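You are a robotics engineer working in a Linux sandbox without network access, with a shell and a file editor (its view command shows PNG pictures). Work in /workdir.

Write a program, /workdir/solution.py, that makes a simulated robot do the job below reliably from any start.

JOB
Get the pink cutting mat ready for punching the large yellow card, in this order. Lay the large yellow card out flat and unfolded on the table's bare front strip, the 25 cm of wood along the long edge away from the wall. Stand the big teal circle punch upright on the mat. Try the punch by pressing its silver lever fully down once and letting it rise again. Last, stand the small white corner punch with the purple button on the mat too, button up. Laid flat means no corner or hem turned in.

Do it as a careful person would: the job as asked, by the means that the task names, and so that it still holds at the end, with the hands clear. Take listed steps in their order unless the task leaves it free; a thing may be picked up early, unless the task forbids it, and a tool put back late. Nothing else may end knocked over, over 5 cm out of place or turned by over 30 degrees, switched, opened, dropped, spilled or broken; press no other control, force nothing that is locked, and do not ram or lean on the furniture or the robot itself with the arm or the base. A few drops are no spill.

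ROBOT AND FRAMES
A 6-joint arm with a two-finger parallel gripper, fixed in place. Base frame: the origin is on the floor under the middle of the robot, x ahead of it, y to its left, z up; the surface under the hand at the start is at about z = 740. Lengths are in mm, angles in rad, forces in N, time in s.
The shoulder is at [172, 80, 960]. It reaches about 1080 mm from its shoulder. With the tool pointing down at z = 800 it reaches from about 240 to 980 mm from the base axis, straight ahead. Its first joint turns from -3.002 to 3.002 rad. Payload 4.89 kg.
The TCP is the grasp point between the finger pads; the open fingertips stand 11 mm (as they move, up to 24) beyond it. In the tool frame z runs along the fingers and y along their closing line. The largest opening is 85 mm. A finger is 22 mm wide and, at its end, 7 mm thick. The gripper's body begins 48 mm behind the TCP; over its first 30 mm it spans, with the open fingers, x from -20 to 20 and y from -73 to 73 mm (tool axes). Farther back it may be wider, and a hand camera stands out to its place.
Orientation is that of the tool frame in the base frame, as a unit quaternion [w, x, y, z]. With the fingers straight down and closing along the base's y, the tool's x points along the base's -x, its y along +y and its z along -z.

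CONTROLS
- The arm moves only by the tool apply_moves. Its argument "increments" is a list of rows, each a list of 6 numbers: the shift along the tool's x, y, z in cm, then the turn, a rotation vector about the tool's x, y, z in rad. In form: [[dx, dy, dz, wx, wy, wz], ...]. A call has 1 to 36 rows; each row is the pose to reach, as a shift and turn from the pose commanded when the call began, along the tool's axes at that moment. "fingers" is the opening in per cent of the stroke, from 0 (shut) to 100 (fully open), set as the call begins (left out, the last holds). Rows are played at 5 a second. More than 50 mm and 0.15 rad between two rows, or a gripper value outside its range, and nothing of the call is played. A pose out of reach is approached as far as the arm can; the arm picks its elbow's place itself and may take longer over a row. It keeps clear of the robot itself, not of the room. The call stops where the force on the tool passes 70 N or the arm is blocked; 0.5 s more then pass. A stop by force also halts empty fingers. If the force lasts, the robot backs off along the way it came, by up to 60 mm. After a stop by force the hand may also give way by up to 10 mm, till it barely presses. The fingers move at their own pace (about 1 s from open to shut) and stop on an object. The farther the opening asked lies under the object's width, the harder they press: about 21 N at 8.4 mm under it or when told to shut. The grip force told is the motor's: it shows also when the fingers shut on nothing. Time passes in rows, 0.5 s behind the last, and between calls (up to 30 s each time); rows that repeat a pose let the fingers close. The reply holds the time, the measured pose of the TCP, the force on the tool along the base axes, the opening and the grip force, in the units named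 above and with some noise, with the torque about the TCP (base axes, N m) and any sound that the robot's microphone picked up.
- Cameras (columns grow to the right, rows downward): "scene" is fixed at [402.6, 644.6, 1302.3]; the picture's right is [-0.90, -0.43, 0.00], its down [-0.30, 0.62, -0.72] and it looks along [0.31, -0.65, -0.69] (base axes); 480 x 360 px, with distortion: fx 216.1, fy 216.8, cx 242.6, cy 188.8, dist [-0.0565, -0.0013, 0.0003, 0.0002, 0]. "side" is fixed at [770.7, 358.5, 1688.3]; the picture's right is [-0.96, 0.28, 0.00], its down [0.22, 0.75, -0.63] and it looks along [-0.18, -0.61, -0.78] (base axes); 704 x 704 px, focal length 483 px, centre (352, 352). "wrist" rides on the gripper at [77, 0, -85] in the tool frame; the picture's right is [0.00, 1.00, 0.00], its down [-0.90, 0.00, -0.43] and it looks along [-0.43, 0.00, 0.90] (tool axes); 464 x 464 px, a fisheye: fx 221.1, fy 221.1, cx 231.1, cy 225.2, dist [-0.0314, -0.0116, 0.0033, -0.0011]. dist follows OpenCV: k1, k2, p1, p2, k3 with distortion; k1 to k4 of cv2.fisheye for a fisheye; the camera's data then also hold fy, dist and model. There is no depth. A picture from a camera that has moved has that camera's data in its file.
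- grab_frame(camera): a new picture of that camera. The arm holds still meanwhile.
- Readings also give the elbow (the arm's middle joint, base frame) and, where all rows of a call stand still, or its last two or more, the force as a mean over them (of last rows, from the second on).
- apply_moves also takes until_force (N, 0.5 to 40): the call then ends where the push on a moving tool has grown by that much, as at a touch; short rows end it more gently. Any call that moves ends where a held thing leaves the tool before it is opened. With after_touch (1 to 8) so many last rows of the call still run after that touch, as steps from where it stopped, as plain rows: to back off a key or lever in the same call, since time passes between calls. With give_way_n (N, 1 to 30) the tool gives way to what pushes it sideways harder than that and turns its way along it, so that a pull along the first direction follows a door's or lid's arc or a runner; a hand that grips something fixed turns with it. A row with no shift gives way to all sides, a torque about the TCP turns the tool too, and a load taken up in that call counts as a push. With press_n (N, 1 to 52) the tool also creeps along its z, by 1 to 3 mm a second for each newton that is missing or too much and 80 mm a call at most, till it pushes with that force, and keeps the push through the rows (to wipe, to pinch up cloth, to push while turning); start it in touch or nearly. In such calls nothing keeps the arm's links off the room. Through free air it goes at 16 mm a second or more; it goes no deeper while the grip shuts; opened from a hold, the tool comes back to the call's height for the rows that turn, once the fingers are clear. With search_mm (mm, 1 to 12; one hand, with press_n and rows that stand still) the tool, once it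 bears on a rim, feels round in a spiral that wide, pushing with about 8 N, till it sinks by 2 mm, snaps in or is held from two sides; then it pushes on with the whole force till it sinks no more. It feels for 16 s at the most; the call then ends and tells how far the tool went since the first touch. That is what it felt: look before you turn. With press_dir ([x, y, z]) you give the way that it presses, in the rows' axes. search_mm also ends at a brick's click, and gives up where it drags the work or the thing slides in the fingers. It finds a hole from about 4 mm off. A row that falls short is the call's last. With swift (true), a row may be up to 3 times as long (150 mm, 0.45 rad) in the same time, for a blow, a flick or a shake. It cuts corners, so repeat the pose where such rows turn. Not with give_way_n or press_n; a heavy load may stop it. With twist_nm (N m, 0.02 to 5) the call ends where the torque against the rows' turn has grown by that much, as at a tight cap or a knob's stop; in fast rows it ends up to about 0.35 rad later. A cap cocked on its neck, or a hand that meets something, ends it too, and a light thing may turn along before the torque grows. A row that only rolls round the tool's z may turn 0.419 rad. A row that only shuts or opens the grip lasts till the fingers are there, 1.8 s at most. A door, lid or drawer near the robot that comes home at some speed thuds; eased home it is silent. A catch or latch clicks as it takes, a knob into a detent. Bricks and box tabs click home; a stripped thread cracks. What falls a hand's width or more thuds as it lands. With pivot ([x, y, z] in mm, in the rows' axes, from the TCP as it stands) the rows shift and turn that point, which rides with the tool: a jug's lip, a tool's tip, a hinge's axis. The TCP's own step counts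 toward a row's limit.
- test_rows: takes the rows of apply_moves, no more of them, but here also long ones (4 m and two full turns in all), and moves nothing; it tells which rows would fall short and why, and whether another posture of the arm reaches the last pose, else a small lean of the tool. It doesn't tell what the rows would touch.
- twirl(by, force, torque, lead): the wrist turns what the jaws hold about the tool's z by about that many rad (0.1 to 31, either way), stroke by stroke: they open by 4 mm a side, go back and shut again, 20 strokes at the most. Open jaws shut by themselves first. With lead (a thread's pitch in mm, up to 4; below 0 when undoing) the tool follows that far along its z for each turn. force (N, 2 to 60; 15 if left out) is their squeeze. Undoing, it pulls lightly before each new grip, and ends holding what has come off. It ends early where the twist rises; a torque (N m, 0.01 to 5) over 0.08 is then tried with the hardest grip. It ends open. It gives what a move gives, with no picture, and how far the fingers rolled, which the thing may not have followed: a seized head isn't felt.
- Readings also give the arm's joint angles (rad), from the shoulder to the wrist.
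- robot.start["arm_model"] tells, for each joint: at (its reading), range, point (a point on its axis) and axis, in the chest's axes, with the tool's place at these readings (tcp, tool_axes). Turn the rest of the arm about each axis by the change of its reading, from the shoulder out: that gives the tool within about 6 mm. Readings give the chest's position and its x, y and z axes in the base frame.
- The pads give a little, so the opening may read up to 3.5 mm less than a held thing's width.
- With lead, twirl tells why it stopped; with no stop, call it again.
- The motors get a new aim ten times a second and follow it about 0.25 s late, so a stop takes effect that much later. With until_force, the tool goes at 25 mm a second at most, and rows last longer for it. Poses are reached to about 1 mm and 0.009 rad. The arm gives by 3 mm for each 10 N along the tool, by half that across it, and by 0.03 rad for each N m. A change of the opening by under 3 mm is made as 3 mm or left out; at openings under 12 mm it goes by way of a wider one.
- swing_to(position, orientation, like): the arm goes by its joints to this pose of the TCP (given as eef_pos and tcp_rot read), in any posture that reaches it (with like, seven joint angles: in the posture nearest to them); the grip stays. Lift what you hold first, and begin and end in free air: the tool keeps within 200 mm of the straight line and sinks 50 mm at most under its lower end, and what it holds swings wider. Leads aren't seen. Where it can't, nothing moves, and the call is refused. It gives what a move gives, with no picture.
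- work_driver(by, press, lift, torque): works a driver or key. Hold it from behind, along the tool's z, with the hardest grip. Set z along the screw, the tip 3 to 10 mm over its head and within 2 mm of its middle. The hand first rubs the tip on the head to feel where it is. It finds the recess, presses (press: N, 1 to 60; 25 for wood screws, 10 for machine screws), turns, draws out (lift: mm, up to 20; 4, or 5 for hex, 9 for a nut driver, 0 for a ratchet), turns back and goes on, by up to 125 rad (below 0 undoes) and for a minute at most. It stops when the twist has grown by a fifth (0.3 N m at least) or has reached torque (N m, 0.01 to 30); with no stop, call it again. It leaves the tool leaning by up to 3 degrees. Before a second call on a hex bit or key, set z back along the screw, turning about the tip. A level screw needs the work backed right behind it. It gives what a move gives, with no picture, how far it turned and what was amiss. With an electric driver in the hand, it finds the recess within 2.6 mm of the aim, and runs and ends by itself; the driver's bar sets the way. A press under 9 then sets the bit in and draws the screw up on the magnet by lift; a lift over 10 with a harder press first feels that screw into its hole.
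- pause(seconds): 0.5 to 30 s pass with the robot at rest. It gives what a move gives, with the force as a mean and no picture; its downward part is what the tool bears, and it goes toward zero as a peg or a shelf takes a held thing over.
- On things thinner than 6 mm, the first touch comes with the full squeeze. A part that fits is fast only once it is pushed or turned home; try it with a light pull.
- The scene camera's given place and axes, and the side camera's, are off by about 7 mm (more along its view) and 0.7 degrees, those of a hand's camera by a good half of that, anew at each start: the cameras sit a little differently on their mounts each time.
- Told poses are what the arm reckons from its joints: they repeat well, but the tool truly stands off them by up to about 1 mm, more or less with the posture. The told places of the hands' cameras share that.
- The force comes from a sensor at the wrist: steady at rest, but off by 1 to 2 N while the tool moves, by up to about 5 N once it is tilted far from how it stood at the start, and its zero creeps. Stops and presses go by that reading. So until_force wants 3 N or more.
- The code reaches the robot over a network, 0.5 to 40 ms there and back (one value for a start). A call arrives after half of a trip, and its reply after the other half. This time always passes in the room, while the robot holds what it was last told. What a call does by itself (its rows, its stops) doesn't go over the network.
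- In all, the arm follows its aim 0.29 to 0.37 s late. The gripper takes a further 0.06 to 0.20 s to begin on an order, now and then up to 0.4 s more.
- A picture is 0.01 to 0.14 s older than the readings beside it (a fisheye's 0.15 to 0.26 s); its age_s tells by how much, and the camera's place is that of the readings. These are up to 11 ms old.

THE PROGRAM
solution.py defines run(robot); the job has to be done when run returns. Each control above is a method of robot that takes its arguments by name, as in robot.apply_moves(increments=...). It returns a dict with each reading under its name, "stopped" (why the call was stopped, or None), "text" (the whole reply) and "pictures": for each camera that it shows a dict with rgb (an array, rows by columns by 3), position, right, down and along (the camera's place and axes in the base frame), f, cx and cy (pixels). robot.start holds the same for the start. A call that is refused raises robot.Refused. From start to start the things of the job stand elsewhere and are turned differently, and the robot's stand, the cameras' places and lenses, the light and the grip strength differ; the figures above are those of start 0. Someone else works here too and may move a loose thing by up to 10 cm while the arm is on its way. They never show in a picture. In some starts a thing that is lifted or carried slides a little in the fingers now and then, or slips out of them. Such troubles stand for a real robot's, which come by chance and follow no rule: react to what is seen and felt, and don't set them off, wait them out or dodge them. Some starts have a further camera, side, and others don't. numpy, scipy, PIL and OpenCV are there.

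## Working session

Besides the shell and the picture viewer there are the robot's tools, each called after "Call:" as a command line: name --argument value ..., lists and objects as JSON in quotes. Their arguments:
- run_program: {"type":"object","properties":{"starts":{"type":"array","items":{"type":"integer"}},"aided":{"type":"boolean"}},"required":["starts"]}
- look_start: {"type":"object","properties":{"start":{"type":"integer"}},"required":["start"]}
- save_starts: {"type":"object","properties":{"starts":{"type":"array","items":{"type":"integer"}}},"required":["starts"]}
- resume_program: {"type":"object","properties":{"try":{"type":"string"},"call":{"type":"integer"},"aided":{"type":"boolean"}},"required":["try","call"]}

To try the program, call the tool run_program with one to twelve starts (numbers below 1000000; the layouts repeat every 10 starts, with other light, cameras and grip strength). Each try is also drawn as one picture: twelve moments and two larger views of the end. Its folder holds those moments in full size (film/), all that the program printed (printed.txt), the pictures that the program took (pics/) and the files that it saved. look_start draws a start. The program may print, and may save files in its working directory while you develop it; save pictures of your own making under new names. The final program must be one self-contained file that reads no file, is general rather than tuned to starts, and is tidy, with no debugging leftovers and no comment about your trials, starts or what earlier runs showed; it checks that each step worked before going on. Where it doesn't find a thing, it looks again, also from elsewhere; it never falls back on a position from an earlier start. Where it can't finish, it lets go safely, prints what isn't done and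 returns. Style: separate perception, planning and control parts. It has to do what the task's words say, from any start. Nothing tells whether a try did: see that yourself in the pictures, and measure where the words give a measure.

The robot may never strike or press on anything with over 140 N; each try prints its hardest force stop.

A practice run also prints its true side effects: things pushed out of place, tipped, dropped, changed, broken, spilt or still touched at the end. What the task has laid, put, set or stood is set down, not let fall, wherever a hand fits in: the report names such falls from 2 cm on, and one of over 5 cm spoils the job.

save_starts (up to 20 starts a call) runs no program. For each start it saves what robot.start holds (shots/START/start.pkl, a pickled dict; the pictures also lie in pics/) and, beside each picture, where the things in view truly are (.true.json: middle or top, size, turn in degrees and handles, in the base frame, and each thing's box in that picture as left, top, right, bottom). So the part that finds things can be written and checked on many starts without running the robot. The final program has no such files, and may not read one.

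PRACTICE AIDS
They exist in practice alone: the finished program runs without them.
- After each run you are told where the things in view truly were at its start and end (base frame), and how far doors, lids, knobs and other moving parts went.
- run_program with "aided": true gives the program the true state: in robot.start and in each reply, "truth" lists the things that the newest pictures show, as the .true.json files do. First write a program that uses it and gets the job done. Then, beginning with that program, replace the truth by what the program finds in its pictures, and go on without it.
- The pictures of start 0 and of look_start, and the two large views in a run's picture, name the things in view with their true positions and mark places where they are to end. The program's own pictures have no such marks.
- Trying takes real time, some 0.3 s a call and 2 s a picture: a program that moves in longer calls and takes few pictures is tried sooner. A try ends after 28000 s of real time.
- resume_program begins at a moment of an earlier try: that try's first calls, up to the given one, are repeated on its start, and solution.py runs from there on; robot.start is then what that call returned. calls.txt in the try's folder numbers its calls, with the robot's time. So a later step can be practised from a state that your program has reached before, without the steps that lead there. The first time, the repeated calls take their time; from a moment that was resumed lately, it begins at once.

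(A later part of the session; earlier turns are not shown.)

Call:
resume_program --try "010_start3" --call 70 --aided true

```text
start 3: the program ran to its end; ended at 284 s after 108 calls; force stops 0; side effects: none; picture: runs/014_start3/film.png
truly, at the start (base frame, mm): perforated card middle [643.0, -254.0, 744.0], its own corners [[572.0, -151.0, 742.0], [564.0, -351.0, 742.0], [714.0, -357.0, 742.0], [722.0, -157.0, 742.0]], 100% lying open; table front strip top [310.0, -250.0, 740.0], turned -90.0 degrees; circle punch middle [965.0, -65.0, 781.0], turned 2.0 degrees; pink cutting mat top [650.0, -250.0, 742.0], turned -90.0 degrees; circle punch lever middle [964.0, -41.0, 850.0], turned to -0.0 degrees (shut 0.0, open 24.0); corner rounder middle [363.0, -334.0, 755.0], turned 98.0 degrees; perforated card middle [545.0, 185.0, 742.0], its own corners [[467.0, 282.0, 740.0], [474.0, 82.0, 740.0], [623.0, 88.0, 740.0], [617.0, 287.0, 740.0]], 100% lying open; postcard middle [705.0, 170.0, 740.0], its own corners [[667.0, 251.0, 740.0], [644.0, 105.0, 742.0], [743.0, 89.0, 740.0], [766.0, 235.0, 740.0]], 100% lying open; steel ruler middle [651.0, -79.0, 742.0], turned 179.0 degrees
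truly, at the end (base frame, mm): perforated card middle [646.0, -255.0, 744.0], its own corners [[571.0, -155.0, 742.0], [571.0, -355.0, 742.0], [721.0, -355.0, 742.0], [721.0, -156.0, 742.0]], 100% lying open; table front strip top [310.0, -250.0, 740.0], turned -90.0 degrees; circle punch middle [965.0, -65.0, 781.0], turned 2.0 degrees; pink cutting mat top [650.0, -250.0, 742.0], turned -90.0 degrees; circle punch lever middle [964.0, -41.0, 850.0], turned to -0.0 degrees (shut 0.0, open 24.0); corner rounder middle [307.0, -599.0, 755.0], turned 98.0 degrees; cutting mat middle [650.0, -250.0, 741.0], turned -90.0 degrees; steel ruler middle [651.0, -79.0, 742.0], turned 179.0 degrees; embosser upper die middle [935.0, -230.0, 767.0], slid to -0.0 (shut 0.0, open 4.0); paper strip middle [550.0, -514.0, 740.0], its own corners [[452.0, -478.0, 740.0], [645.0, -560.0, 740.0], [649.0, -551.0, 740.0], [455.0, -469.0, 740.0]], 100% lying open; seal embosser middle [976.0, -230.0, 774.0], turned -90.0 degrees; embosser lever middle [979.0, -230.0, 835.0], turned to -0.0 degrees (shut 0.0, open 28.0); punch drawer middle [967.0, -123.0, 748.0], slid to 0.0 (shut 0.0, open 92.0); paper scrap middle [845.0, 35.0, 741.0], its own corners [[810.0, 49.0, 740.0], [873.0, 9.0, 742.0], [880.0, 21.0, 742.0], [817.0, 61.0, 740.0]], 100% lying open; stapler arm middle [938.0, -485.0, 771.0], turned to -0.0 degrees (shut 0.0, open 10.0); glue stick middle [655.0, -615.0, 778.0], turned -90.0 degrees
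truly, parts that move: circle punch lever turns from 0 (shut) to 24 (open) degrees: -0 at the start, -0 to -0 on the way, -0 at the end; embosser upper die slides from 0 (shut) to 4 (open) mm: -0 at the start, -0 to -0 on the way, -0 at the end; embosser lever turns from 0 (shut) to 28 (open) degrees: -0 at the start, -0 to -0 on the way, -0 at the end; punch drawer slides from 0 (shut) to 92 (open) mm: 0 at the start, 0 to 0 on the way, 0 at the end; stapler arm turns from 0 (shut) to 10 (open) degrees: -0 at the start, -0 to -0 on the way, -0 at the end
[0.5 2.8] [(754.6, 0.2, 744.0), (754.6, 0.2, 744.0), (754.1, 1.1, 744.0), (754.1, 1.5, 744.0), (753.8, 2.5, 744.0)] ([642.5, -253.8], 745.0)
[-0.2  9.6] [(755.1, 0.1, 744.0), (755.1, 0.1, 744.0), (754.1, 0.2, 744.0), (754.2, 0.4, 744.0), (753.9, 2.2, 744.0), (753.9, 2.7, 744.0)] ([642.8, -254.0], 745.0)
[0.3 3.1] [(754.3, 0.3, 745.0), (754.3, 0.4, 745.0), (753.3, 0.3, 745.0), (753.3, 0.3, 745.0), (753.0, 1.7, 745.0)] ([644.5, -253.8], 745.0)
[0.2 8.7] [(755.7, 0.0, 745.0), (754.7, 0.2, 744.0), (754.7, 0.1, 744.0), (754.0, 1.3, 744.0), (753.9, 2.6, 744.0)] ([644.5, -253.8], 745.0)
[0.1 2.7] [(755.4, 0.3, 744.0), (754.4, 0.5, 744.0), (754.4, 0.5, 744.0), (753.9, 1.6, 744.0), (753.9, 2.9, 744.0)] ([644.5, -253.5], 745.0)
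[0.7 9.1] [(755.5, 0.2, 745.0), (754.7, 0.3, 745.0), (754.7, 0.4, 745.0), (753.7, 0.2, 745.0), (753.7, 0.2, 745.0), (753.0, 0.7, 745.0)] ([644.5, -253.5], 745.0)
[4.  2.8] [(754.9, 0.2, 745.0), (755.0, 0.2, 745.0), (753.8, 0.0, 745.0), (753.8, 0.0, 745.0), (753.3, -0.2, 745.0), (753.3, -0.2, 745.0), (753.1, 1.8, 745.0), (753.1, 2.2, 745.0), (753.0, 4.9, 745.0)] ([645.0, -255.2], 745.0)
[7.9 2.8] [(754.7, 0.4, 744.0), (754.8, 0.4, 744.0), (754.0, 1.1, 744.0), (754.0, 1.2, 744.0), (753.9, 2.7, 744.0)] ([645.0, -255.2], 745.0)
[12.8  3.3] [(755.4, 0.2, 744.0), (755.4, 0.2, 744.0), (754.3, 0.3, 744.0), (753.9, 1.3, 744.0), (753.9, 2.0, 744.0), (753.8, 2.6, 744.0)] ([645.0, -254.2], 745.0)
[3.4 8.6] [(754.7, -0.3, 744.0), (754.8, -0.3, 744.0), (754.2, 0.8, 744.0), (754.2, 1.0, 744.0), (754.2, 2.2, 744.0), (754.0, 4.1, 744.0)] ([645.0, -254.0], 745.0)
[8.1 8.2] [(754.3, 0.3, 744.0), (754.4, 0.3, 744.0), (754.0, 1.8, 744.0), (754.0, 2.2, 744.0), (754.0, 3.1, 744.0)] ([645.5, -254.0], 745.0)
[12.1  8.8] [(755.1, 0.3, 745.0), (755.1, 0.3, 745.0), (754.2, 0.4, 745.0), (754.2, 0.4, 745.0), (753.1, 0.6, 745.0), (753.1, 0.7, 745.0), (752.9, 2.6, 745.0)] ([646.0, -255.2], 745.0)
```

```bash
cd /workdir && ls && ls src dev runs && cat build.sh && wc -l src/*.py && cat src/a_head.py src/b_view.py
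```

```text
build.sh
dev
m.png
m2.png
m3.png
m_side0.png
m_side4.png
m_side8.png
pics
runs
shots
solution.py
src
start0
summ.py
dev:
cam.py
data.py
hook.py
lib0.py
mont.py
mounts.pkl
s1.py
s2.py
show.py
t_cal.py
t_cal2.py
t_col.py
t_edge.py
t_edge2.py
t_find.py
t_geo.py
t_lab.py
x1.py

runs:
002_start0
003_start3
004_start3
005_start7
006_start0
006_start1
006_start2
006_start26
006_start3
006_start38
006_start4
006_start5
006_start6
006_start7
006_start8
006_start9
007_start4
008_start4
009_start0
010_start3
010_start5
010_start8
010_start9
011_start3
012_start3
013_start3
014_start3

src:
a_head.py
b_view.py
c_find.py
d_plan.py
e_arm.py
f_job.py
#!/bin/sh
cd /workdir
cat src/[a-f]_*.py > solution.py
[ "$1" = dev ] && cat dev/hook.py >> solution.py
python3 -c "import ast;ast.parse(open('solution.py').read())" && wc -l solution.py
  119 src/a_head.py
  121 src/b_view.py
  232 src/c_find.py
  127 src/d_plan.py
  151 src/e_arm.py
  209 src/f_job.py
  959 total
"""Get the cutting mat ready for punching the yellow card.

The card is slid onto the table's front strip under two fingertips, the circle
punch is carried to the mat and tried, and the corner punch is stood beside it.
Everything is found with the wrist camera.

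Lengths are in mm, angles in rad and forces in N, all in the robot's base frame.
A place on the table is (x, y, heading). A pose of the hand is
(x, y, z, heading, pitch, roll), with the fingers straight down at zero pitch and roll.
"""
import itertools

import cv2
import numpy as np
from scipy.spatial.transform import Rotation

TABLE_Z = 740.0
STRIP_WIDTH = 250.0
MAT_SIZE = (310.0, 450.0)           # along and across its heading
MAT_THICKNESS = 2.0
CARD_SIZE = (150.0, 200.0)
CIRCLE_PUNCH_SIZE = (240.0, 100.0)  # with the handle of its drawer
CORNER_PUNCH_SIZE = (100.0, 80.0)
LEVER_PIVOT = np.array([-52.0, 0.0, 76.0])
LEVER_RAISED = np.radians(24)       # the lever is level when fully down


class Trouble(Exception):
    """A step cannot be finished."""


# ----------------------------------------------------------------------------
# Geometry
# ----------------------------------------------------------------------------

FINGERS_DOWN = np.diag([-1.0, 1.0, -1.0])


def wrap(angle, period=2 * np.pi, about=0.0):
    return (angle - about + period / 2) % period - period / 2 + about


def unit(heading):
    return np.array([np.cos(heading), np.sin(heading)])


def tool_axes(pose):
    """The camera looks towards the heading, and a pitch leans the fingertips that way."""
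    return Rotation.from_euler("ZYX", pose[3:] * [1, -1, 1]).as_matrix() @ FINGERS_DOWN


def pose_of(position, axes):
    angles = Rotation.from_matrix(axes @ FINGERS_DOWN).as_euler("ZYX")
    return np.array([*position, *angles * [1, -1, 1]])


def backed(pose, distance):
    """The pose drawn back along the fingers."""
    return pose - [*tool_axes(pose)[:, 2] * distance, 0, 0, 0]


def raised(pose, distance):
    return pose + [0, 0, distance, 0, 0, 0]


def carried(pose, place, new_place):
    """Where the hand is once the thing that it holds has come to a new place."""
    position = to_base(new_place, to_own(place, pose[:2]))
    return np.array([*position, pose[2], pose[3] + new_place[2] - place[2], *pose[4:]])


def carried_place(place, pose, new_pose):
    """Where a held thing is once the hand has come to a new pose."""
    hand, new_hand = pose[[0, 1, 3]], new_pose[[0, 1, 3]]
    return np.array([*to_base(new_hand, to_own(hand, place)), place[2] + new_hand[2] - hand[2]])


def to_base(place, points):
    """Points of a thing's own frame (ahead, left[, up]) in the base frame."""
    points = np.array(points, float)
    c, s = unit(place[2])
    points[..., :2] = points[..., :2] @ np.array([[c, s], [-s, c]]) + place[:2]
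    points[..., 2:] += TABLE_Z
    return points


def to_own(place, points):
    """Points of the table top in a thing's own frame."""
    c, s = unit(place[2])
    return (np.asarray(points, float)[..., :2] - place[:2]) @ np.array([[c, -s], [s, c]])


def distance(a, b):
    """How far apart two places or poses lie on the table."""
    return np.linalg.norm(a[:2] - b[:2])


def outline(size):
    return np.array([[-1, -1], [1, -1], [1, 1], [-1, 1]]) * np.array(size) / 2


def box(*spans):
    return np.array(list(itertools.product(*spans)), float)


def cylinder(ahead, radius, heights):
    return np.array([[ahead + radius * np.cos(a), radius * np.sin(a), h]
                     for a in np.arange(20) * np.pi / 10 for h in heights])


def on_lever(along, beside=0.0, above=0.0, pressed=0.0):
    """A point of the circle punch's lever in the punch's frame, which heads for its handle."""
    c, s = unit(LEVER_RAISED - pressed)
    return LEVER_PIVOT + [along * c - above * s, beside, along * s + above * c]


def fingertip_reach(gap):
    """How far the fingertips stand beyond the TCP at this opening."""
    return 24.0 - 13.0 * (gap / 85.0) ** 2

# ----------------------------------------------------------------------------
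# Perception: pictures
# ----------------------------------------------------------------------------

class View:
    """A picture of the wrist camera, with the place it was taken from."""

    def __init__(self, picture, pose, gap, mount):
        self.picture = picture
        self.rgb = np.asarray(picture["rgb"], np.uint8)
        self.set_mount(mount)
        self.clear = self._clear_pixels(pose, gap)

    def set_mount(self, mount):
        """Correct the told camera by a shift and a turn in its own axes."""
        told = np.column_stack([self.picture[k] for k in ("right", "down", "along")])
        self.position = np.asarray(self.picture["position"], float) + told @ mount[:3]
        self.axes = told @ Rotation.from_rotvec(mount[3:]).as_matrix()

    def project(self, points):
        lens = self.picture
        x, y, z = np.moveaxis((points - self.position) @ self.axes, -1, 0)
        radius = np.hypot(x, y) + 1e-9
        angle = np.minimum(np.arctan2(radius, z), 1.4)
        k = lens["dist"]
        scale = angle * np.polyval([k[3], k[2], k[1], k[0], 1], angle ** 2) / radius
        return np.stack([lens["f"] * x * scale + lens["cx"],
                         lens["fy"] * y * scale + lens["cy"]], -1)

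    def shadow(self, points, height=0.0):
        """Where the lines of sight through these points meet a level plane."""
        sight = points - self.position
        stretch = (TABLE_Z + height - self.position[2]) / np.minimum(sight[..., 2:], -20.0)
        return self.position[:2] + sight[..., :2] * stretch

    def from_above(self, grid, height=0.0):
        """The picture laid onto a level plane, and which cells it shows."""
        pixels = self.project(grid.points(TABLE_Z + height)).astype(np.float32)
        image = cv2.remap(self.rgb, pixels, None, cv2.INTER_LINEAR)
        return image, cv2.remap(self.clear, pixels, None, cv2.INTER_NEAREST) > 0

    def _clear_pixels(self, pose, gap):
        """The pixels inside the lens's circle that the gripper doesn't cover."""
        rows, columns = self.rgb.shape[:2]
        clear = np.zeros((rows, columns), np.uint8)
        cv2.circle(clear, (columns // 2, rows // 2), min(rows, columns) // 2 - 10, 1, -1)
        tip, half = fingertip_reach(gap), gap / 2
        parts = [box((-38, 38), (-25, 0, 25), (-60, -95))]
        for side in (np.array([1, 1, 1]), np.array([1, -1, 1])):
            knuckle = box((-20, 20), (half + 2, half + 34), (tip - 33,))
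            parts.append(box((-12, 12), (half - 1, half + 14), (tip - 40, tip)) * side)
            parts.append(np.vstack([knuckle, box((-20, 20), (5, 75), (-62, -90))]) * side)
        for part in parts:
            corners = np.int32(self.project(part @ tool_axes(pose).T + pose[:3]))
            cv2.fillConvexPoly(clear, cv2.convexHull(corners), 0)
        return cv2.erode(clear, np.ones((9, 9), np.uint8))


class Grid:
    """Square cells over the table; columns run along x and rows along y."""

    def __init__(self, low, high, step):
        self.low, self.step = np.array(low, float), step
        self.shape = tuple(np.int32((np.array(high) - self.low) / step + 1)[::-1])

    def points(self, z):
        rows, columns = np.indices(self.shape)
        flat = self.to_table(np.stack([columns, rows], -1))
        return np.dstack([flat, np.full(self.shape, z)])

    def to_table(self, cells):
        return np.asarray(cells) * self.step + self.low

    def to_cells(self, points):
        return (np.asarray(points)[..., :2] - self.low) / self.step

    def paint(self, canvas, points, value):
        """Fill the convex hull of the points."""
        hull = cv2.convexHull(np.int32(np.round(self.to_cells(points) * 16)))
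        cv2.fillConvexPoly(canvas, hull, value, shift=4)


def calibrate_mount(views):
    """The camera's shift and turn on its mount that make its pictures of the table agree."""
    grid = Grid((250, -750), (950, 200), 2.0)
    points = grid.points(TABLE_Z + MAT_THICKNESS)
    mount, spread = np.zeros(6), np.repeat([4.0, 0.007], 3)
    for blur in (4.0, 4.0, 2.5, 2.5, 1.5, 1.5, 1.5, 1.5):
        layers = []
        for view in views:
            view.set_mount(mount)
            image, seen = view.from_above(grid, MAT_THICKNESS)
            colour = np.sqrt(np.float32(image) + 5)
            tint = cv2.GaussianBlur(colour[..., ::2] / colour[..., 1:2], (0, 0), blur)
            edges = tint - cv2.GaussianBlur(tint, (0, 0), 2 * blur)
            inner = cv2.erode(np.uint8(seen), np.ones((int(8 * blur),) * 2, np.uint8)) > 0
            layers.append((view, edges, inner))
        normal, pull = np.diag(spread ** -2.0), -mount / spread ** 2
        for (a, edges_a, seen_a), (b, edges_b, seen_b) in itertools.combinations(layers, 2):
            slope = np.stack(np.gradient(edges_a + edges_b, axis=(1, 0)), -1) / (2 * grid.step)
            gap = edges_a - edges_b
            contrast = cv2.GaussianBlur((slope ** 2).sum((2, 3)), (0, 0), 2 * blur)
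            misfit = cv2.GaussianBlur((gap ** 2).sum(2), (0, 0), 2 * blur) / (contrast + 1e-12)
            used = seen_a & seen_b & (contrast > (0.002 / blur) ** 2)
            weight = 0.01 / contrast[used] / (1 + misfit[used] / (1.5 * blur) ** 2) ** 2
            rows = slope[used] @ (_drift(a, points[used]) - _drift(b, points[used]))
            normal += np.einsum("n,nci,ncj->ij", weight, rows, rows, optimize=True)
            pull += np.einsum("n,nci,nc->i", weight, rows, gap[used], optimize=True)
        mount = mount + np.linalg.solve(normal, pull)
    for view in views:
        view.set_mount(mount)
    return mount


def _drift(view, points):
    """How these points of the table seem to move with each of the mount's six values."""
    sight = (points - view.position)[:, None]
    moves = np.concatenate([np.broadcast_to(view.axes.T, (len(points), 3, 3)),
                            np.cross(view.axes.T, sight)], axis=1)
    return (moves[..., :2] - moves[..., 2:] * sight[..., :2] / sight[..., 2:]).transpose(0, 2, 1)
```

```bash
cd /workdir && cat src/c_find.py
```

```text
# ----------------------------------------------------------------------------
# Perception: things
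# ----------------------------------------------------------------------------

COLOURS = ("unseen", "other", "wood", "pink", "yellow", "teal", "purple", "grey")
UNSEEN, OTHER, WOOD, PINK, YELLOW, TEAL, PURPLE, GREY = range(len(COLOURS))
HUES = {WOOD: (8, 44, 0.2), YELLOW: (52, 95, 0.1), TEAL: (145, 198, 0.24),
        PURPLE: (235, 280, 0.2), PINK: (288, 352, 0.15)}    # from, to, least saturation
LEAST_LIKENESS = 0.55


def colour_map(view, grid, height):
    """The colour class of each cell, as the view shows it on a level plane."""
    image, seen = view.from_above(grid, height)
    hue, saturation, _ = cv2.split(cv2.cvtColor(np.float32(image) / 255, cv2.COLOR_RGB2HSV))
    colours = np.where(saturation < 0.2, GREY, OTHER)
    for colour, (low, high, least) in HUES.items():
        colours[(hue > low) & (hue < high) & (saturation > least)] = colour
    return np.uint8(colours * seen)


def finish(rest, **scores):
    """How well each colour class suits a surface."""
    return [0.0] + [scores.get(name, rest) for name in COLOURS[1:]]


GROUND = finish(0, wood=0.5, pink=0.5, teal=-0.5, purple=-0.5, grey=-0.5)
STEEL = finish(-1, grey=1, other=1, teal=0.6)
ENAMEL = finish(-1, teal=2, other=0.3, grey=0)
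SILVER = finish(-1, grey=1, other=0.3, wood=0)
WHITE = finish(-1, grey=1, other=0.3, purple=0)
LILAC = finish(-1, purple=2, other=0.3)
PIED = finish(-1, purple=1, grey=1, other=0.3)


class Shape:
    """A thing as convex parts from the bottom up, each with the finish that it shows."""

    def __init__(self, name, colour, mark, period, parts):
        self.name = name
        self.colour, self.mark = colour, mark   # its telling colour and that patch's middle
        self.period = period                    # the turn after which it looks the same
        self.parts = [points for _, points in parts]
        self.scores = np.array([finish(0)] + [scores for scores, _ in parts])
        self.corners = np.vstack(self.parts)
        self.size = np.abs(self.corners[:, :2]).max()


def slab(size, height, rim=0.0):
    return np.column_stack([outline(np.add(size, 2 * rim)), np.full(4, height)])


def circle_punch_shape(pressed):
    def lever_part(*spans):
        return np.array([on_lever(*corner, pressed) for corner in box(*spans)])

    return Shape("circle punch", TEAL, (15, 0, 40), 2 * np.pi, [
        (GROUND, slab((206, 100), 0, 14)),
        (WHITE, box((-120, -102), (-13, 13), (3, 12))),
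        (STEEL, box((-102, 104), (-50, 50), (0, 16))),
        (ENAMEL, cylinder(-32, 29, (20, 55))),
        (ENAMEL, box((-10, 48), (-21, 21), (20, 54))),
        (ENAMEL, box((48, 96), (-23, 23), (16, 46))),
        (ENAMEL, box((-60, -45), (-19, 19), (50, 83))),
        (SILVER, lever_part((-5, 85), (-12, 12), (-3, 4))),
        (WHITE, lever_part((85, 150), (-16, 16), (-7, 7)))])


CIRCLE_PUNCH = circle_punch_shape(0.0)
PRESSED_CIRCLE_PUNCH = circle_punch_shape(LEVER_RAISED)
CORNER_PUNCH = Shape("corner punch", PURPLE, (20, 0, 46), 2 * np.pi, [
    (GROUND, slab(CORNER_PUNCH_SIZE, 0, 12)),
    (WHITE, box((-50, 50), (-40, 40), (0, 6))),
    (PIED, box((-22, 48), (-40, 40), (6, 10))),
    (WHITE, box((-6, 46), (-32, 32), (10, 30))),
    (LILAC, cylinder(20, 21.5, (30, 46)))])
MAT = Shape("mat", PINK, (0, 0, MAT_THICKNESS), np.pi, [
    (finish(0, pink=-1, wood=0.5), slab(MAT_SIZE, MAT_THICKNESS, 20)),
    (finish(0.5, pink=1, wood=-1), slab(MAT_SIZE, MAT_THICKNESS))])
CARD = Shape("card", YELLOW, (0, 0, 1.5), np.pi, [
    (finish(0, yellow=-1, wood=1, pink=1), slab(CARD_SIZE, 1.5, 15)),
    (finish(-1, yellow=1, grey=0, other=0), slab(CARD_SIZE, 1.5))])


class Match:
    """Compares a shape, put near a place, with what a view shows there."""

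    def __init__(self, shape, view, near, step):
        self.shape, self.view, self.height = shape, view, shape.mark[2]
        around = np.vstack([to_base([*near[:2], a], shape.corners) for a in np.arange(8) * np.pi / 4])
        shadow = np.clip(view.shadow(around, self.height), near[:2] - 400, near[:2] + 400)
        self.grid = Grid(shadow.min(0) - 30, shadow.max(0) + 30, step)
        self.colours = colour_map(view, self.grid, self.height)

    def tally(self, place):
        """How many cells of each part show each colour class."""
        canvas = np.zeros(self.grid.shape, np.uint8)
        for number, part in enumerate(self.shape.parts, 1):
            self.grid.paint(canvas, self.view.shadow(to_base(place, part), self.height), number)
        parts, colours = self.shape.scores.shape
        return cv2.calcHist([canvas, self.colours], [0, 1], None, [parts, colours], [0, parts, 0, colours])

    def score(self, place):
        return (self.tally(place) * self.shape.scores).sum()

    def likeness(self, place):
        """From 1 for a perfect likeness down; less where much of the thing is unseen."""
        counts, scores = self.tally(place), self.shape.scores
        most = scores.max(1, keepdims=True) * counts
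        return (counts * scores).sum() / max(most[:, 1:].sum(), 0.6 * most.sum(), 1)

    def climb(self, place, steps):
        """The best place that shifts and turns of shrinking size lead to."""
        place, best = np.array(place, float), self.score(place)
        for step in steps:
            for _ in range(12):
                ahead, left = unit(place[2]), unit(place[2] + np.pi / 2)
                moves = step * np.array([[*ahead, 0], [*left, 0], [0, 0, 1 / self.shape.size]])
                trials = place + np.vstack([moves, -moves])
                scores = [self.score(trial) for trial in trials]
                if max(scores) <= best:
                    break
                place, best = trials[np.argmax(scores)], max(scores)
        return place


def colour_patches(shape, view):
    """The middles of the largest patches of the shape's telling colour."""
    grid = Grid((100, -1100), (1250, 600), 3.0)
    mask = np.uint8(colour_map(view, grid, shape.mark[2]) == shape.colour)
    mask = cv2.morphologyEx(mask, cv2.MORPH_OPEN, np.ones((3, 3), np.uint8))
    _, _, stats, middles = cv2.connectedComponentsWithStats(mask)
    areas = stats[1:, cv2.CC_STAT_AREA] * grid.step ** 2
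    return [grid.to_table(middles[1 + k]) for k in np.argsort(-areas)[:6] if areas[k] > 400]


def best_match(shape, view, guess=None):
    """The likeness and the place of what is most like the shape in a view."""
    size, found = shape.size, []
    starts = [] if guess is None else [[guess]]
    for middle in colour_patches(shape, view):
        starts.append([np.array([*middle - shape.mark[0] * unit(a), a])
                       for a in np.arange(0, shape.period, np.pi / 10)])
    for trials in starts:
        match = Match(shape, view, trials[0], size / 30)
        for trial in sorted(trials, key=match.score)[-4:]:
            place = match.climb(trial, (size / 6, size / 12, size / 24, size / 48))
            found.append((match.likeness(place), place))
    if not found:
        return 0.0, None
    place = max(found, key=lambda entry: entry[0])[1]
    match = Match(shape, view, place, max(size / 100, 1.0))
    place = match.climb(place, (4, 2, 1, 0.5))
    return match.likeness(place), np.array([*place[:2], wrap(place[2], shape.period, 0.0 if guess is None else guess[2])])


def find(shape, views, guess=None):
    """The shape's place in the view that shows it best, or None."""
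    likeness, place = max((best_match(shape, view, guess) for view in views), key=lambda entry: entry[0])
    return place if likeness > LEAST_LIKENESS else None


def lever_is_up(view, punch):
    up, down = (Match(shape, view, punch, 1.5).likeness(punch) for shape in (CIRCLE_PUNCH, PRESSED_CIRCLE_PUNCH))
    return up > down


def find_front_edge(views, mat):
    """The table's front edge as a place on it, headed into the table, or None.

    It is the line before the mat along which the tint changes in every view;
    lines on the floor below shift from view to view.
    """
    grid = Grid((0, -900), (600, 300), 2.0)
    contrast, count = np.zeros((2, *grid.shape), np.float32)
    for view in views:
        image, seen = view.from_above(grid)
        level = cv2.GaussianBlur(np.log(np.float32(image) + 10), (0, 0), sigmaX=1.0, sigmaY=3.0)
        slope = np.gradient((level[..., ::2] - level[..., 1:2]) * [2, 1], axis=1)
        seen = cv2.erode(np.uint8(seen), np.ones((19, 9), np.uint8))
        contrast += seen * np.minimum(np.linalg.norm(slope, axis=2) / 0.03, 1)
        count += seen
    points = grid.points(0)[..., :2]
    used = (count > 0) & (points[..., 0] < to_base(mat, outline(MAT_SIZE))[:, 0].min() - 100)
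    if not used.any():
        return None
    points, contrast, count = points[used], contrast[used], count[used]
    best_strength, best = 0.5, None
    for heading in np.radians(np.arange(-15, 15.1, 0.25)):
        depth = points @ unit(heading)
        lines = np.int32((depth - depth.min()) / grid.step + 0.5)
        strength = np.bincount(lines, contrast) / np.maximum(np.bincount(lines, count), 0.5 * np.bincount(lines, count).max())
        if strength.max() > best_strength:
            best_strength = strength.max()
            best = np.array([*(depth.min() + strength.argmax() * grid.step) * unit(heading), heading])
    return best


class Clutter:
    """Whatever lies on the table and the mat, other than the card."""

    def __init__(self, views, mat, card):
        self.grid = grid = Grid((100, -1000), (1000, 400), 2.0)
        on_mat, near_mat, on_card = np.zeros((3, *grid.shape), np.uint8)
        grid.paint(on_mat, to_base(mat, outline(np.subtract(MAT_SIZE, 12))), 1)
        grid.paint(near_mat, to_base(mat, outline(np.add(MAT_SIZE, 12))), 1)
        grid.paint(on_card, to_base(card, outline(np.add(CARD_SIZE, 20))), 1)
        votes, count = np.zeros((2, *grid.shape))
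        for view in views:
            colours = colour_map(view, grid, 1.0)
            bare = ((colours == WOOD) & (on_mat == 0)) | ((colours == PINK) & (near_mat > 0))
            bare |= (colours == OTHER) & (near_mat > on_mat)
            votes += (colours != UNSEEN) & ~bare
            count += colours != UNSEEN
        self.taken = np.uint8((votes > 0.6 * count) & (on_card == 0))
        _, labels, stats, _ = cv2.connectedComponentsWithStats(self.taken)
        self.taken[stats[labels, cv2.CC_STAT_AREA] * grid.step ** 2 < 150] = 0

    def add(self, corners):
        self.grid.paint(self.taken, corners, 1)

    def gaps(self, size, places):
        """How much room a rectangle of this size has at each of these places."""
        room = cv2.distanceTransform(1 - self.taken, cv2.DIST_L2, 5) * self.grid.step
        ahead, left = box(*(np.linspace(-side / 2, side / 2, int(side / 15) + 1) for side in size)).T
        x, y, heading = np.moveaxis(np.asarray(places, np.float32)[..., None], -2, 0)
        c, s = np.cos(heading), np.sin(heading)
        points = np.stack([x + c * ahead - s * left, y + s * ahead + c * left], -1)
        cells = np.clip(np.int32(self.grid.to_cells(points) + 0.5), 0, np.array(room.shape[::-1]) - 1)
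        return room[cells[..., 1], cells[..., 0]].min(-1)
```

```bash
cd /workdir && cat src/d_plan.py src/e_arm.py
```

```text
# ----------------------------------------------------------------------------
# Planning
# ----------------------------------------------------------------------------

SURVEY = np.array([[450, -150, 1090, 0.9, -0.1, 0], [780, -200, 1050, 0, 0.25, 0],
                   [480, -300, 1150, 0, 0.05, 0], [420, -560, 1090, -1.3, 0, 0],
                   [600, -300, 960, -2.4, 0, 0]])
LOOKOUTS = np.vstack([[[750, -500, 1080, -0.6, 0.2, 0], [400, -780, 1050, -1.1, 0.1, 0],
                       [560, 50, 1100, 0.3, 0.1, 0]], SURVEY])
LEAST_ROOM = 15.0       # between the sliding card and anything else
NEAREST_REACH = 350.0   # from the base's axis, for a hand on the table


def lookouts_over(place):
    """Two poses from which the camera sees this place, turned differently."""
    reach, bearing = np.linalg.norm(place[:2]), np.arctan2(place[1], place[0])
    pitch = np.clip((reach - 700) / 1000, 0, 0.3)
    spot = max(reach - 500 * pitch, 420) * unit(bearing)
    return [np.array([*spot, TABLE_Z + 250, bearing, pitch, 0]),
            np.array([*spot, TABLE_Z + 310, bearing - 1.2, 0.4 * pitch, pitch])]


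def lies_on_strip(card, edge):
    depths = to_own(edge, to_base(card, outline(CARD_SIZE)))[:, 0]
    return depths.min() > 25 and depths.max() < STRIP_WIDTH - 20


def stands_on_mat(place, size, mat):
    corners = to_own(mat, to_base(place, outline(size)))
    return (np.abs(corners) < np.array(MAT_SIZE) / 2 - 18).all()


def before_mat(edge, mat, depths, offsets, headings):
    """Places at these depths from the front edge and offsets from the mat's middle."""
    places = box(depths, to_own(edge, mat)[1] + offsets, headings)
    places[:, :2] = to_base(edge, places[:, :2])
    return places[np.linalg.norm(places[:, :2], axis=1) > NEAREST_REACH]


def card_ways(card, edge, mat, clutter):
    """The best ways for the card to the strip: the least room on each, and its two legs' ends."""
    square = wrap(edge[2], np.pi, card[2])
    bends = before_mat(edge, mat, np.arange(175, 430, 50), np.arange(-150, 151, 25),
                       square + np.arange(-2, 3) * 0.45)
    ways = []
    for goal in before_mat(edge, mat, [STRIP_WIDTH / 2], np.arange(-200, 201, 40), [square]):
        places = np.concatenate([np.linspace(card, bends, 14, axis=1), np.linspace(bends, goal, 14, axis=1)], 1)
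        room = clutter.gaps(CARD_SIZE, places)
        steps = np.linalg.norm(np.diff(places, axis=1) * [1, 1, 150], axis=2)
        costs = (steps * (1 + (np.maximum(45 - room[:, 1:], 0) / 10) ** 2)).sum(1)
        costs += 5 * np.maximum(45 - room[:, -1], 0)
        best = costs.argmin()
        least = room[best, 1:][steps[best].cumsum() > 60].min(initial=room[best, -1])
        ways.append((costs[best], least, [bends[best], goal]))
    return [way[1:] for way in sorted(ways, key=lambda way: way[0])]


def roomiest(places, size, clutter, wanted, enough):
    """The place with enough room that lies nearest to the wanted one."""
    room = np.minimum(clutter.gaps(size, places), enough)
    return places[np.argmax(room - 0.03 * np.linalg.norm(places[:, :2] - wanted[:2], axis=1))]


def spot_aside(corner_punch, edge, mat, clutter):
    """A place on the strip for the corner punch, out of the card's way."""
    offsets = np.array([-500, -450, -400, -350, 350, 400])
    places = before_mat(edge, mat, [STRIP_WIDTH / 2], offsets, [corner_punch[2]])
    return roomiest(places, (130, 130), clutter, corner_punch, 40)


def spot_for_circle_punch(pose, punch, mat, clutter):
    """A place along the mat's heading that leaves the hand facing away from the robot."""
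    heading = wrap(mat[2], np.pi, punch[2] - pose[3])
    places = np.array([[*to_base(mat, [0, offset]), heading] for offset in range(-140, 141, 10)])
    return roomiest(places, CIRCLE_PUNCH_SIZE, clutter, to_base(mat, [0, 40]), 50)


def spot_for_corner_punch(corner_punch, mat, clutter):
    places = box(np.arange(-60, 61, 20), np.arange(-130, 131, 10), [corner_punch[2]])
    places[:, :2] = to_base(mat, places[:, :2])
    return roomiest(places, CORNER_PUNCH_SIZE, clutter, to_base(mat, [-20, -120]), 60)


def dogleg(place, goal, first_heading):
    """A way that first runs along a heading without turning, then square to it."""
    along = unit(first_heading)
    return [np.array([*place[:2] + along * (along @ (goal[:2] - place[:2])), place[2]]), goal]


def card_touches(card):
    """The open fingertips a little over the card, one on each of its halves."""
    return [np.array([*card[:2], TABLE_Z + 20, wrap(card[2], np.pi, -0.3), 0, 0])]


def corner_punch_grasps(punch):
    """The fingers before and behind its head, clear of the button."""
    heading = wrap(punch[2] + np.pi / 2, np.pi, -0.8)
    return [np.array([*to_base(punch, [20, 0, 32]), heading, 0, 0])]


def circle_punch_grasps(punch):
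    """The fingers on the lever's sides over the centre of mass, best of all square to the lever."""
    heading = wrap(punch[2], np.pi, 0.1)
    sense = np.sign(np.cos(heading - punch[2]))
    outward = -np.sign(np.sin(heading - np.arctan2(punch[1], punch[0])))
    grasps = []
    for roll in (0.0, 0.15, 0.3):
        for along, pitch in ((69, 24), (80, 12), (80, 0), (80, -10), (80, -20)):
            grasps.append(np.array([*to_base(punch, on_lever(along)), heading,
                                    sense * np.radians(pitch), outward * roll]))
    return grasps


def lever_stroke(punch):
    """The poses of the shut fingers on the lever's handle, from raised to a little past down."""
    heading = wrap(punch[2], np.pi)
    poses = []
    for pressed in np.linspace(0, LEVER_RAISED + 0.1, 21):
        tcp = on_lever(133, 0, 7, pressed) + [-11, 0, MAT_THICKNESS + fingertip_reach(0)]
        poses.append([*to_base(punch, tcp), heading, 0, 0])
    return np.array(poses)


def at_height(stroke, z):
    return np.array([np.interp(-z, -stroke[:, 2], column) for column in stroke.T])


# ----------------------------------------------------------------------------
# Control
# ----------------------------------------------------------------------------

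TRAVEL_Z = TABLE_Z + 215.0          # over everything that stands on the table
FAST, SLOW, CREEP = 230.0, 50.0, 10.0     # mm a second
TOUCH = 4.0
STIFFNESS = 3.3                     # of the arm, in N for each mm
TRIES = 5


class Arm:
    """Straight moves of the hand, and its latest readings."""

    def __init__(self, robot):
        self.robot = robot
        self._read(robot.start)

    def _read(self, reply):
        w, x, y, z = reply["tcp_rot"]
        self.axes = Rotation.from_quat([x, y, z, w]).as_matrix()
        self.pose = pose_of(reply["eef_pos"], self.axes)
        self.gap = reply["finger_gap"]
        self.load = -reply.get("mean force", reply["force"])[2]
        self.stopped = bool(reply["stopped"])

    def _rows(self, poses):
        shifts = [self.axes.T @ (pose[:3] - self.pose[:3]) / 10 for pose in poses]
        turns = [Rotation.from_matrix(self.axes.T @ tool_axes(pose)).as_rotvec() for pose in poses]
        return np.hstack([shifts, turns]).tolist()

    def can_reach(self, poses):
        return "would fall short" not in self.robot.test_rows(increments=self._rows(poses))

    def play(self, poses, **options):
        """Go through the poses, five a second, and come to rest."""
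        rows = self._rows([*poses] + [poses[-1]] * 3)
        self._read(self.robot.apply_moves(increments=rows, **options))

    def move(self, goal, speed=FAST, **options):
        """Go straight to a pose; False if the hand was stopped or fell short."""
        change = goal - self.pose
        rows = max(np.linalg.norm(change[:3]) / (speed / 5),
                   np.linalg.norm(change[3:]) / min(speed / 800, 0.125))
        poses = np.linspace(self.pose, goal, int(rows) + 2)[1:]
        for part in np.array_split(poses, np.ceil(len(poses) / 20)):
            self.play(part, **options)
            if self.stopped:
                return False
        return np.linalg.norm(goal[:3] - self.pose[:3]) < 8

    def travel(self, goal):
        """Go to a pose over the things on the table; False if it is out of reach."""
        legs = [goal]
        if goal[2] < TRAVEL_Z:
            legs.insert(0, raised(goal, TRAVEL_Z - goal[2]))
        if self.pose[2] < TRAVEL_Z - 5:
            legs.insert(0, raised(self.pose, TRAVEL_Z - self.pose[2]))
        for leg in legs:
            arrived = self.move(leg)
            if self.stopped:
                raise Trouble("the arm met something on its way")
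        return arrived

    def grip(self, opening):
        self._read(self.robot.apply_moves(increments=[[0.0] * 6] * 8, fingers=opening))

    def weigh(self):
        """The steady downward force on the hand."""
        self._read(self.robot.pause(seconds=0.5))
        return self.load

    def lower(self, z, unladen):
        """Lower what the hand holds, to this height at most, until the table bears it."""
        self.move(raised(self.pose, z - self.pose[2]), CREEP, until_force=TOUCH)
        for _ in range(25):
            bearing = self.weigh() - unladen
            if bearing < 1.0 or self.pose[2] < z:
                return
            self.move(raised(self.pose, -max(bearing / STIFFNESS, 1.0)), CREEP)

    def push_down(self, stroke, bottom):
        """Push along the stroke until it ends at about this height; False if it jams before."""
        unladen = self.weigh()
        for _ in range(40):
            z, load = self.pose[2], self.load
            step = 3.0 if z < bottom + 8 else 6.0
            self.move(at_height(stroke, z - step), 2 * step)
            if z - self.pose[2] < 0.3 * step and self.load < load - 3 and self.pose[2] < bottom + 3:
                return True
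            if self.stopped or unladen - self.load > 56:
                return self.pose[2] < bottom + 3
        return False


class Scout:
    """Takes the camera to where it can find things."""

    def __init__(self, arm):
        self.arm = arm
        self.mount = None
        self.last_seen = {}

    def look(self):
        picture = self.arm.robot.grab_frame(camera="wrist")["pictures"]["wrist"]
        return View(picture, self.arm.pose, self.arm.gap, np.zeros(6) if self.mount is None else self.mount)

    def look_from(self, pose):
        self.arm.travel(pose)
        return self.look()

    def survey(self):
        """Views of the whole table; the first ones also calibrate the camera."""
        views = [self.look_from(pose) for pose in SURVEY]
        if self.mount is None:
            self.mount = calibrate_mount(views)
        for shape in (MAT, CARD, CIRCLE_PUNCH, CORNER_PUNCH):
            self.spot(shape, views)
        return views

    def spot(self, shape, views):
        """The thing's place in these views, or None."""
        place = find(shape, views, self.last_seen.get(shape))
        if place is not None:
            self.last_seen[shape] = place
        return place

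    def locate(self, shape):
        """The thing's place, looked for where it last was and then all over the table."""
        near = lookouts_over(self.last_seen[shape]) if shape in self.last_seen else []
        for pose in [*near, *LOOKOUTS]:
            place = self.spot(shape, [self.look_from(pose)])
            if place is not None:
                return place
        raise Trouble(f"the {shape.name} is nowhere to be seen")

    def front_edge(self, views, mat):
        more = (self.look_from(pose) for pose in LOOKOUTS)
        while (edge := find_front_edge(views, mat)) is None:
            views = [*views, next(more, None)]
            if views[-1] is None:
                raise Trouble("the table's front edge is nowhere to be seen")
        return edge

    def inspect_mat(self):
        """The mat's place and what lies on it."""
        mat = self.locate(MAT)
        views = [self.look(), self.look_from(lookouts_over(mat)[1])]
        return mat, Clutter(views, mat, self.last_seen[CARD])
```

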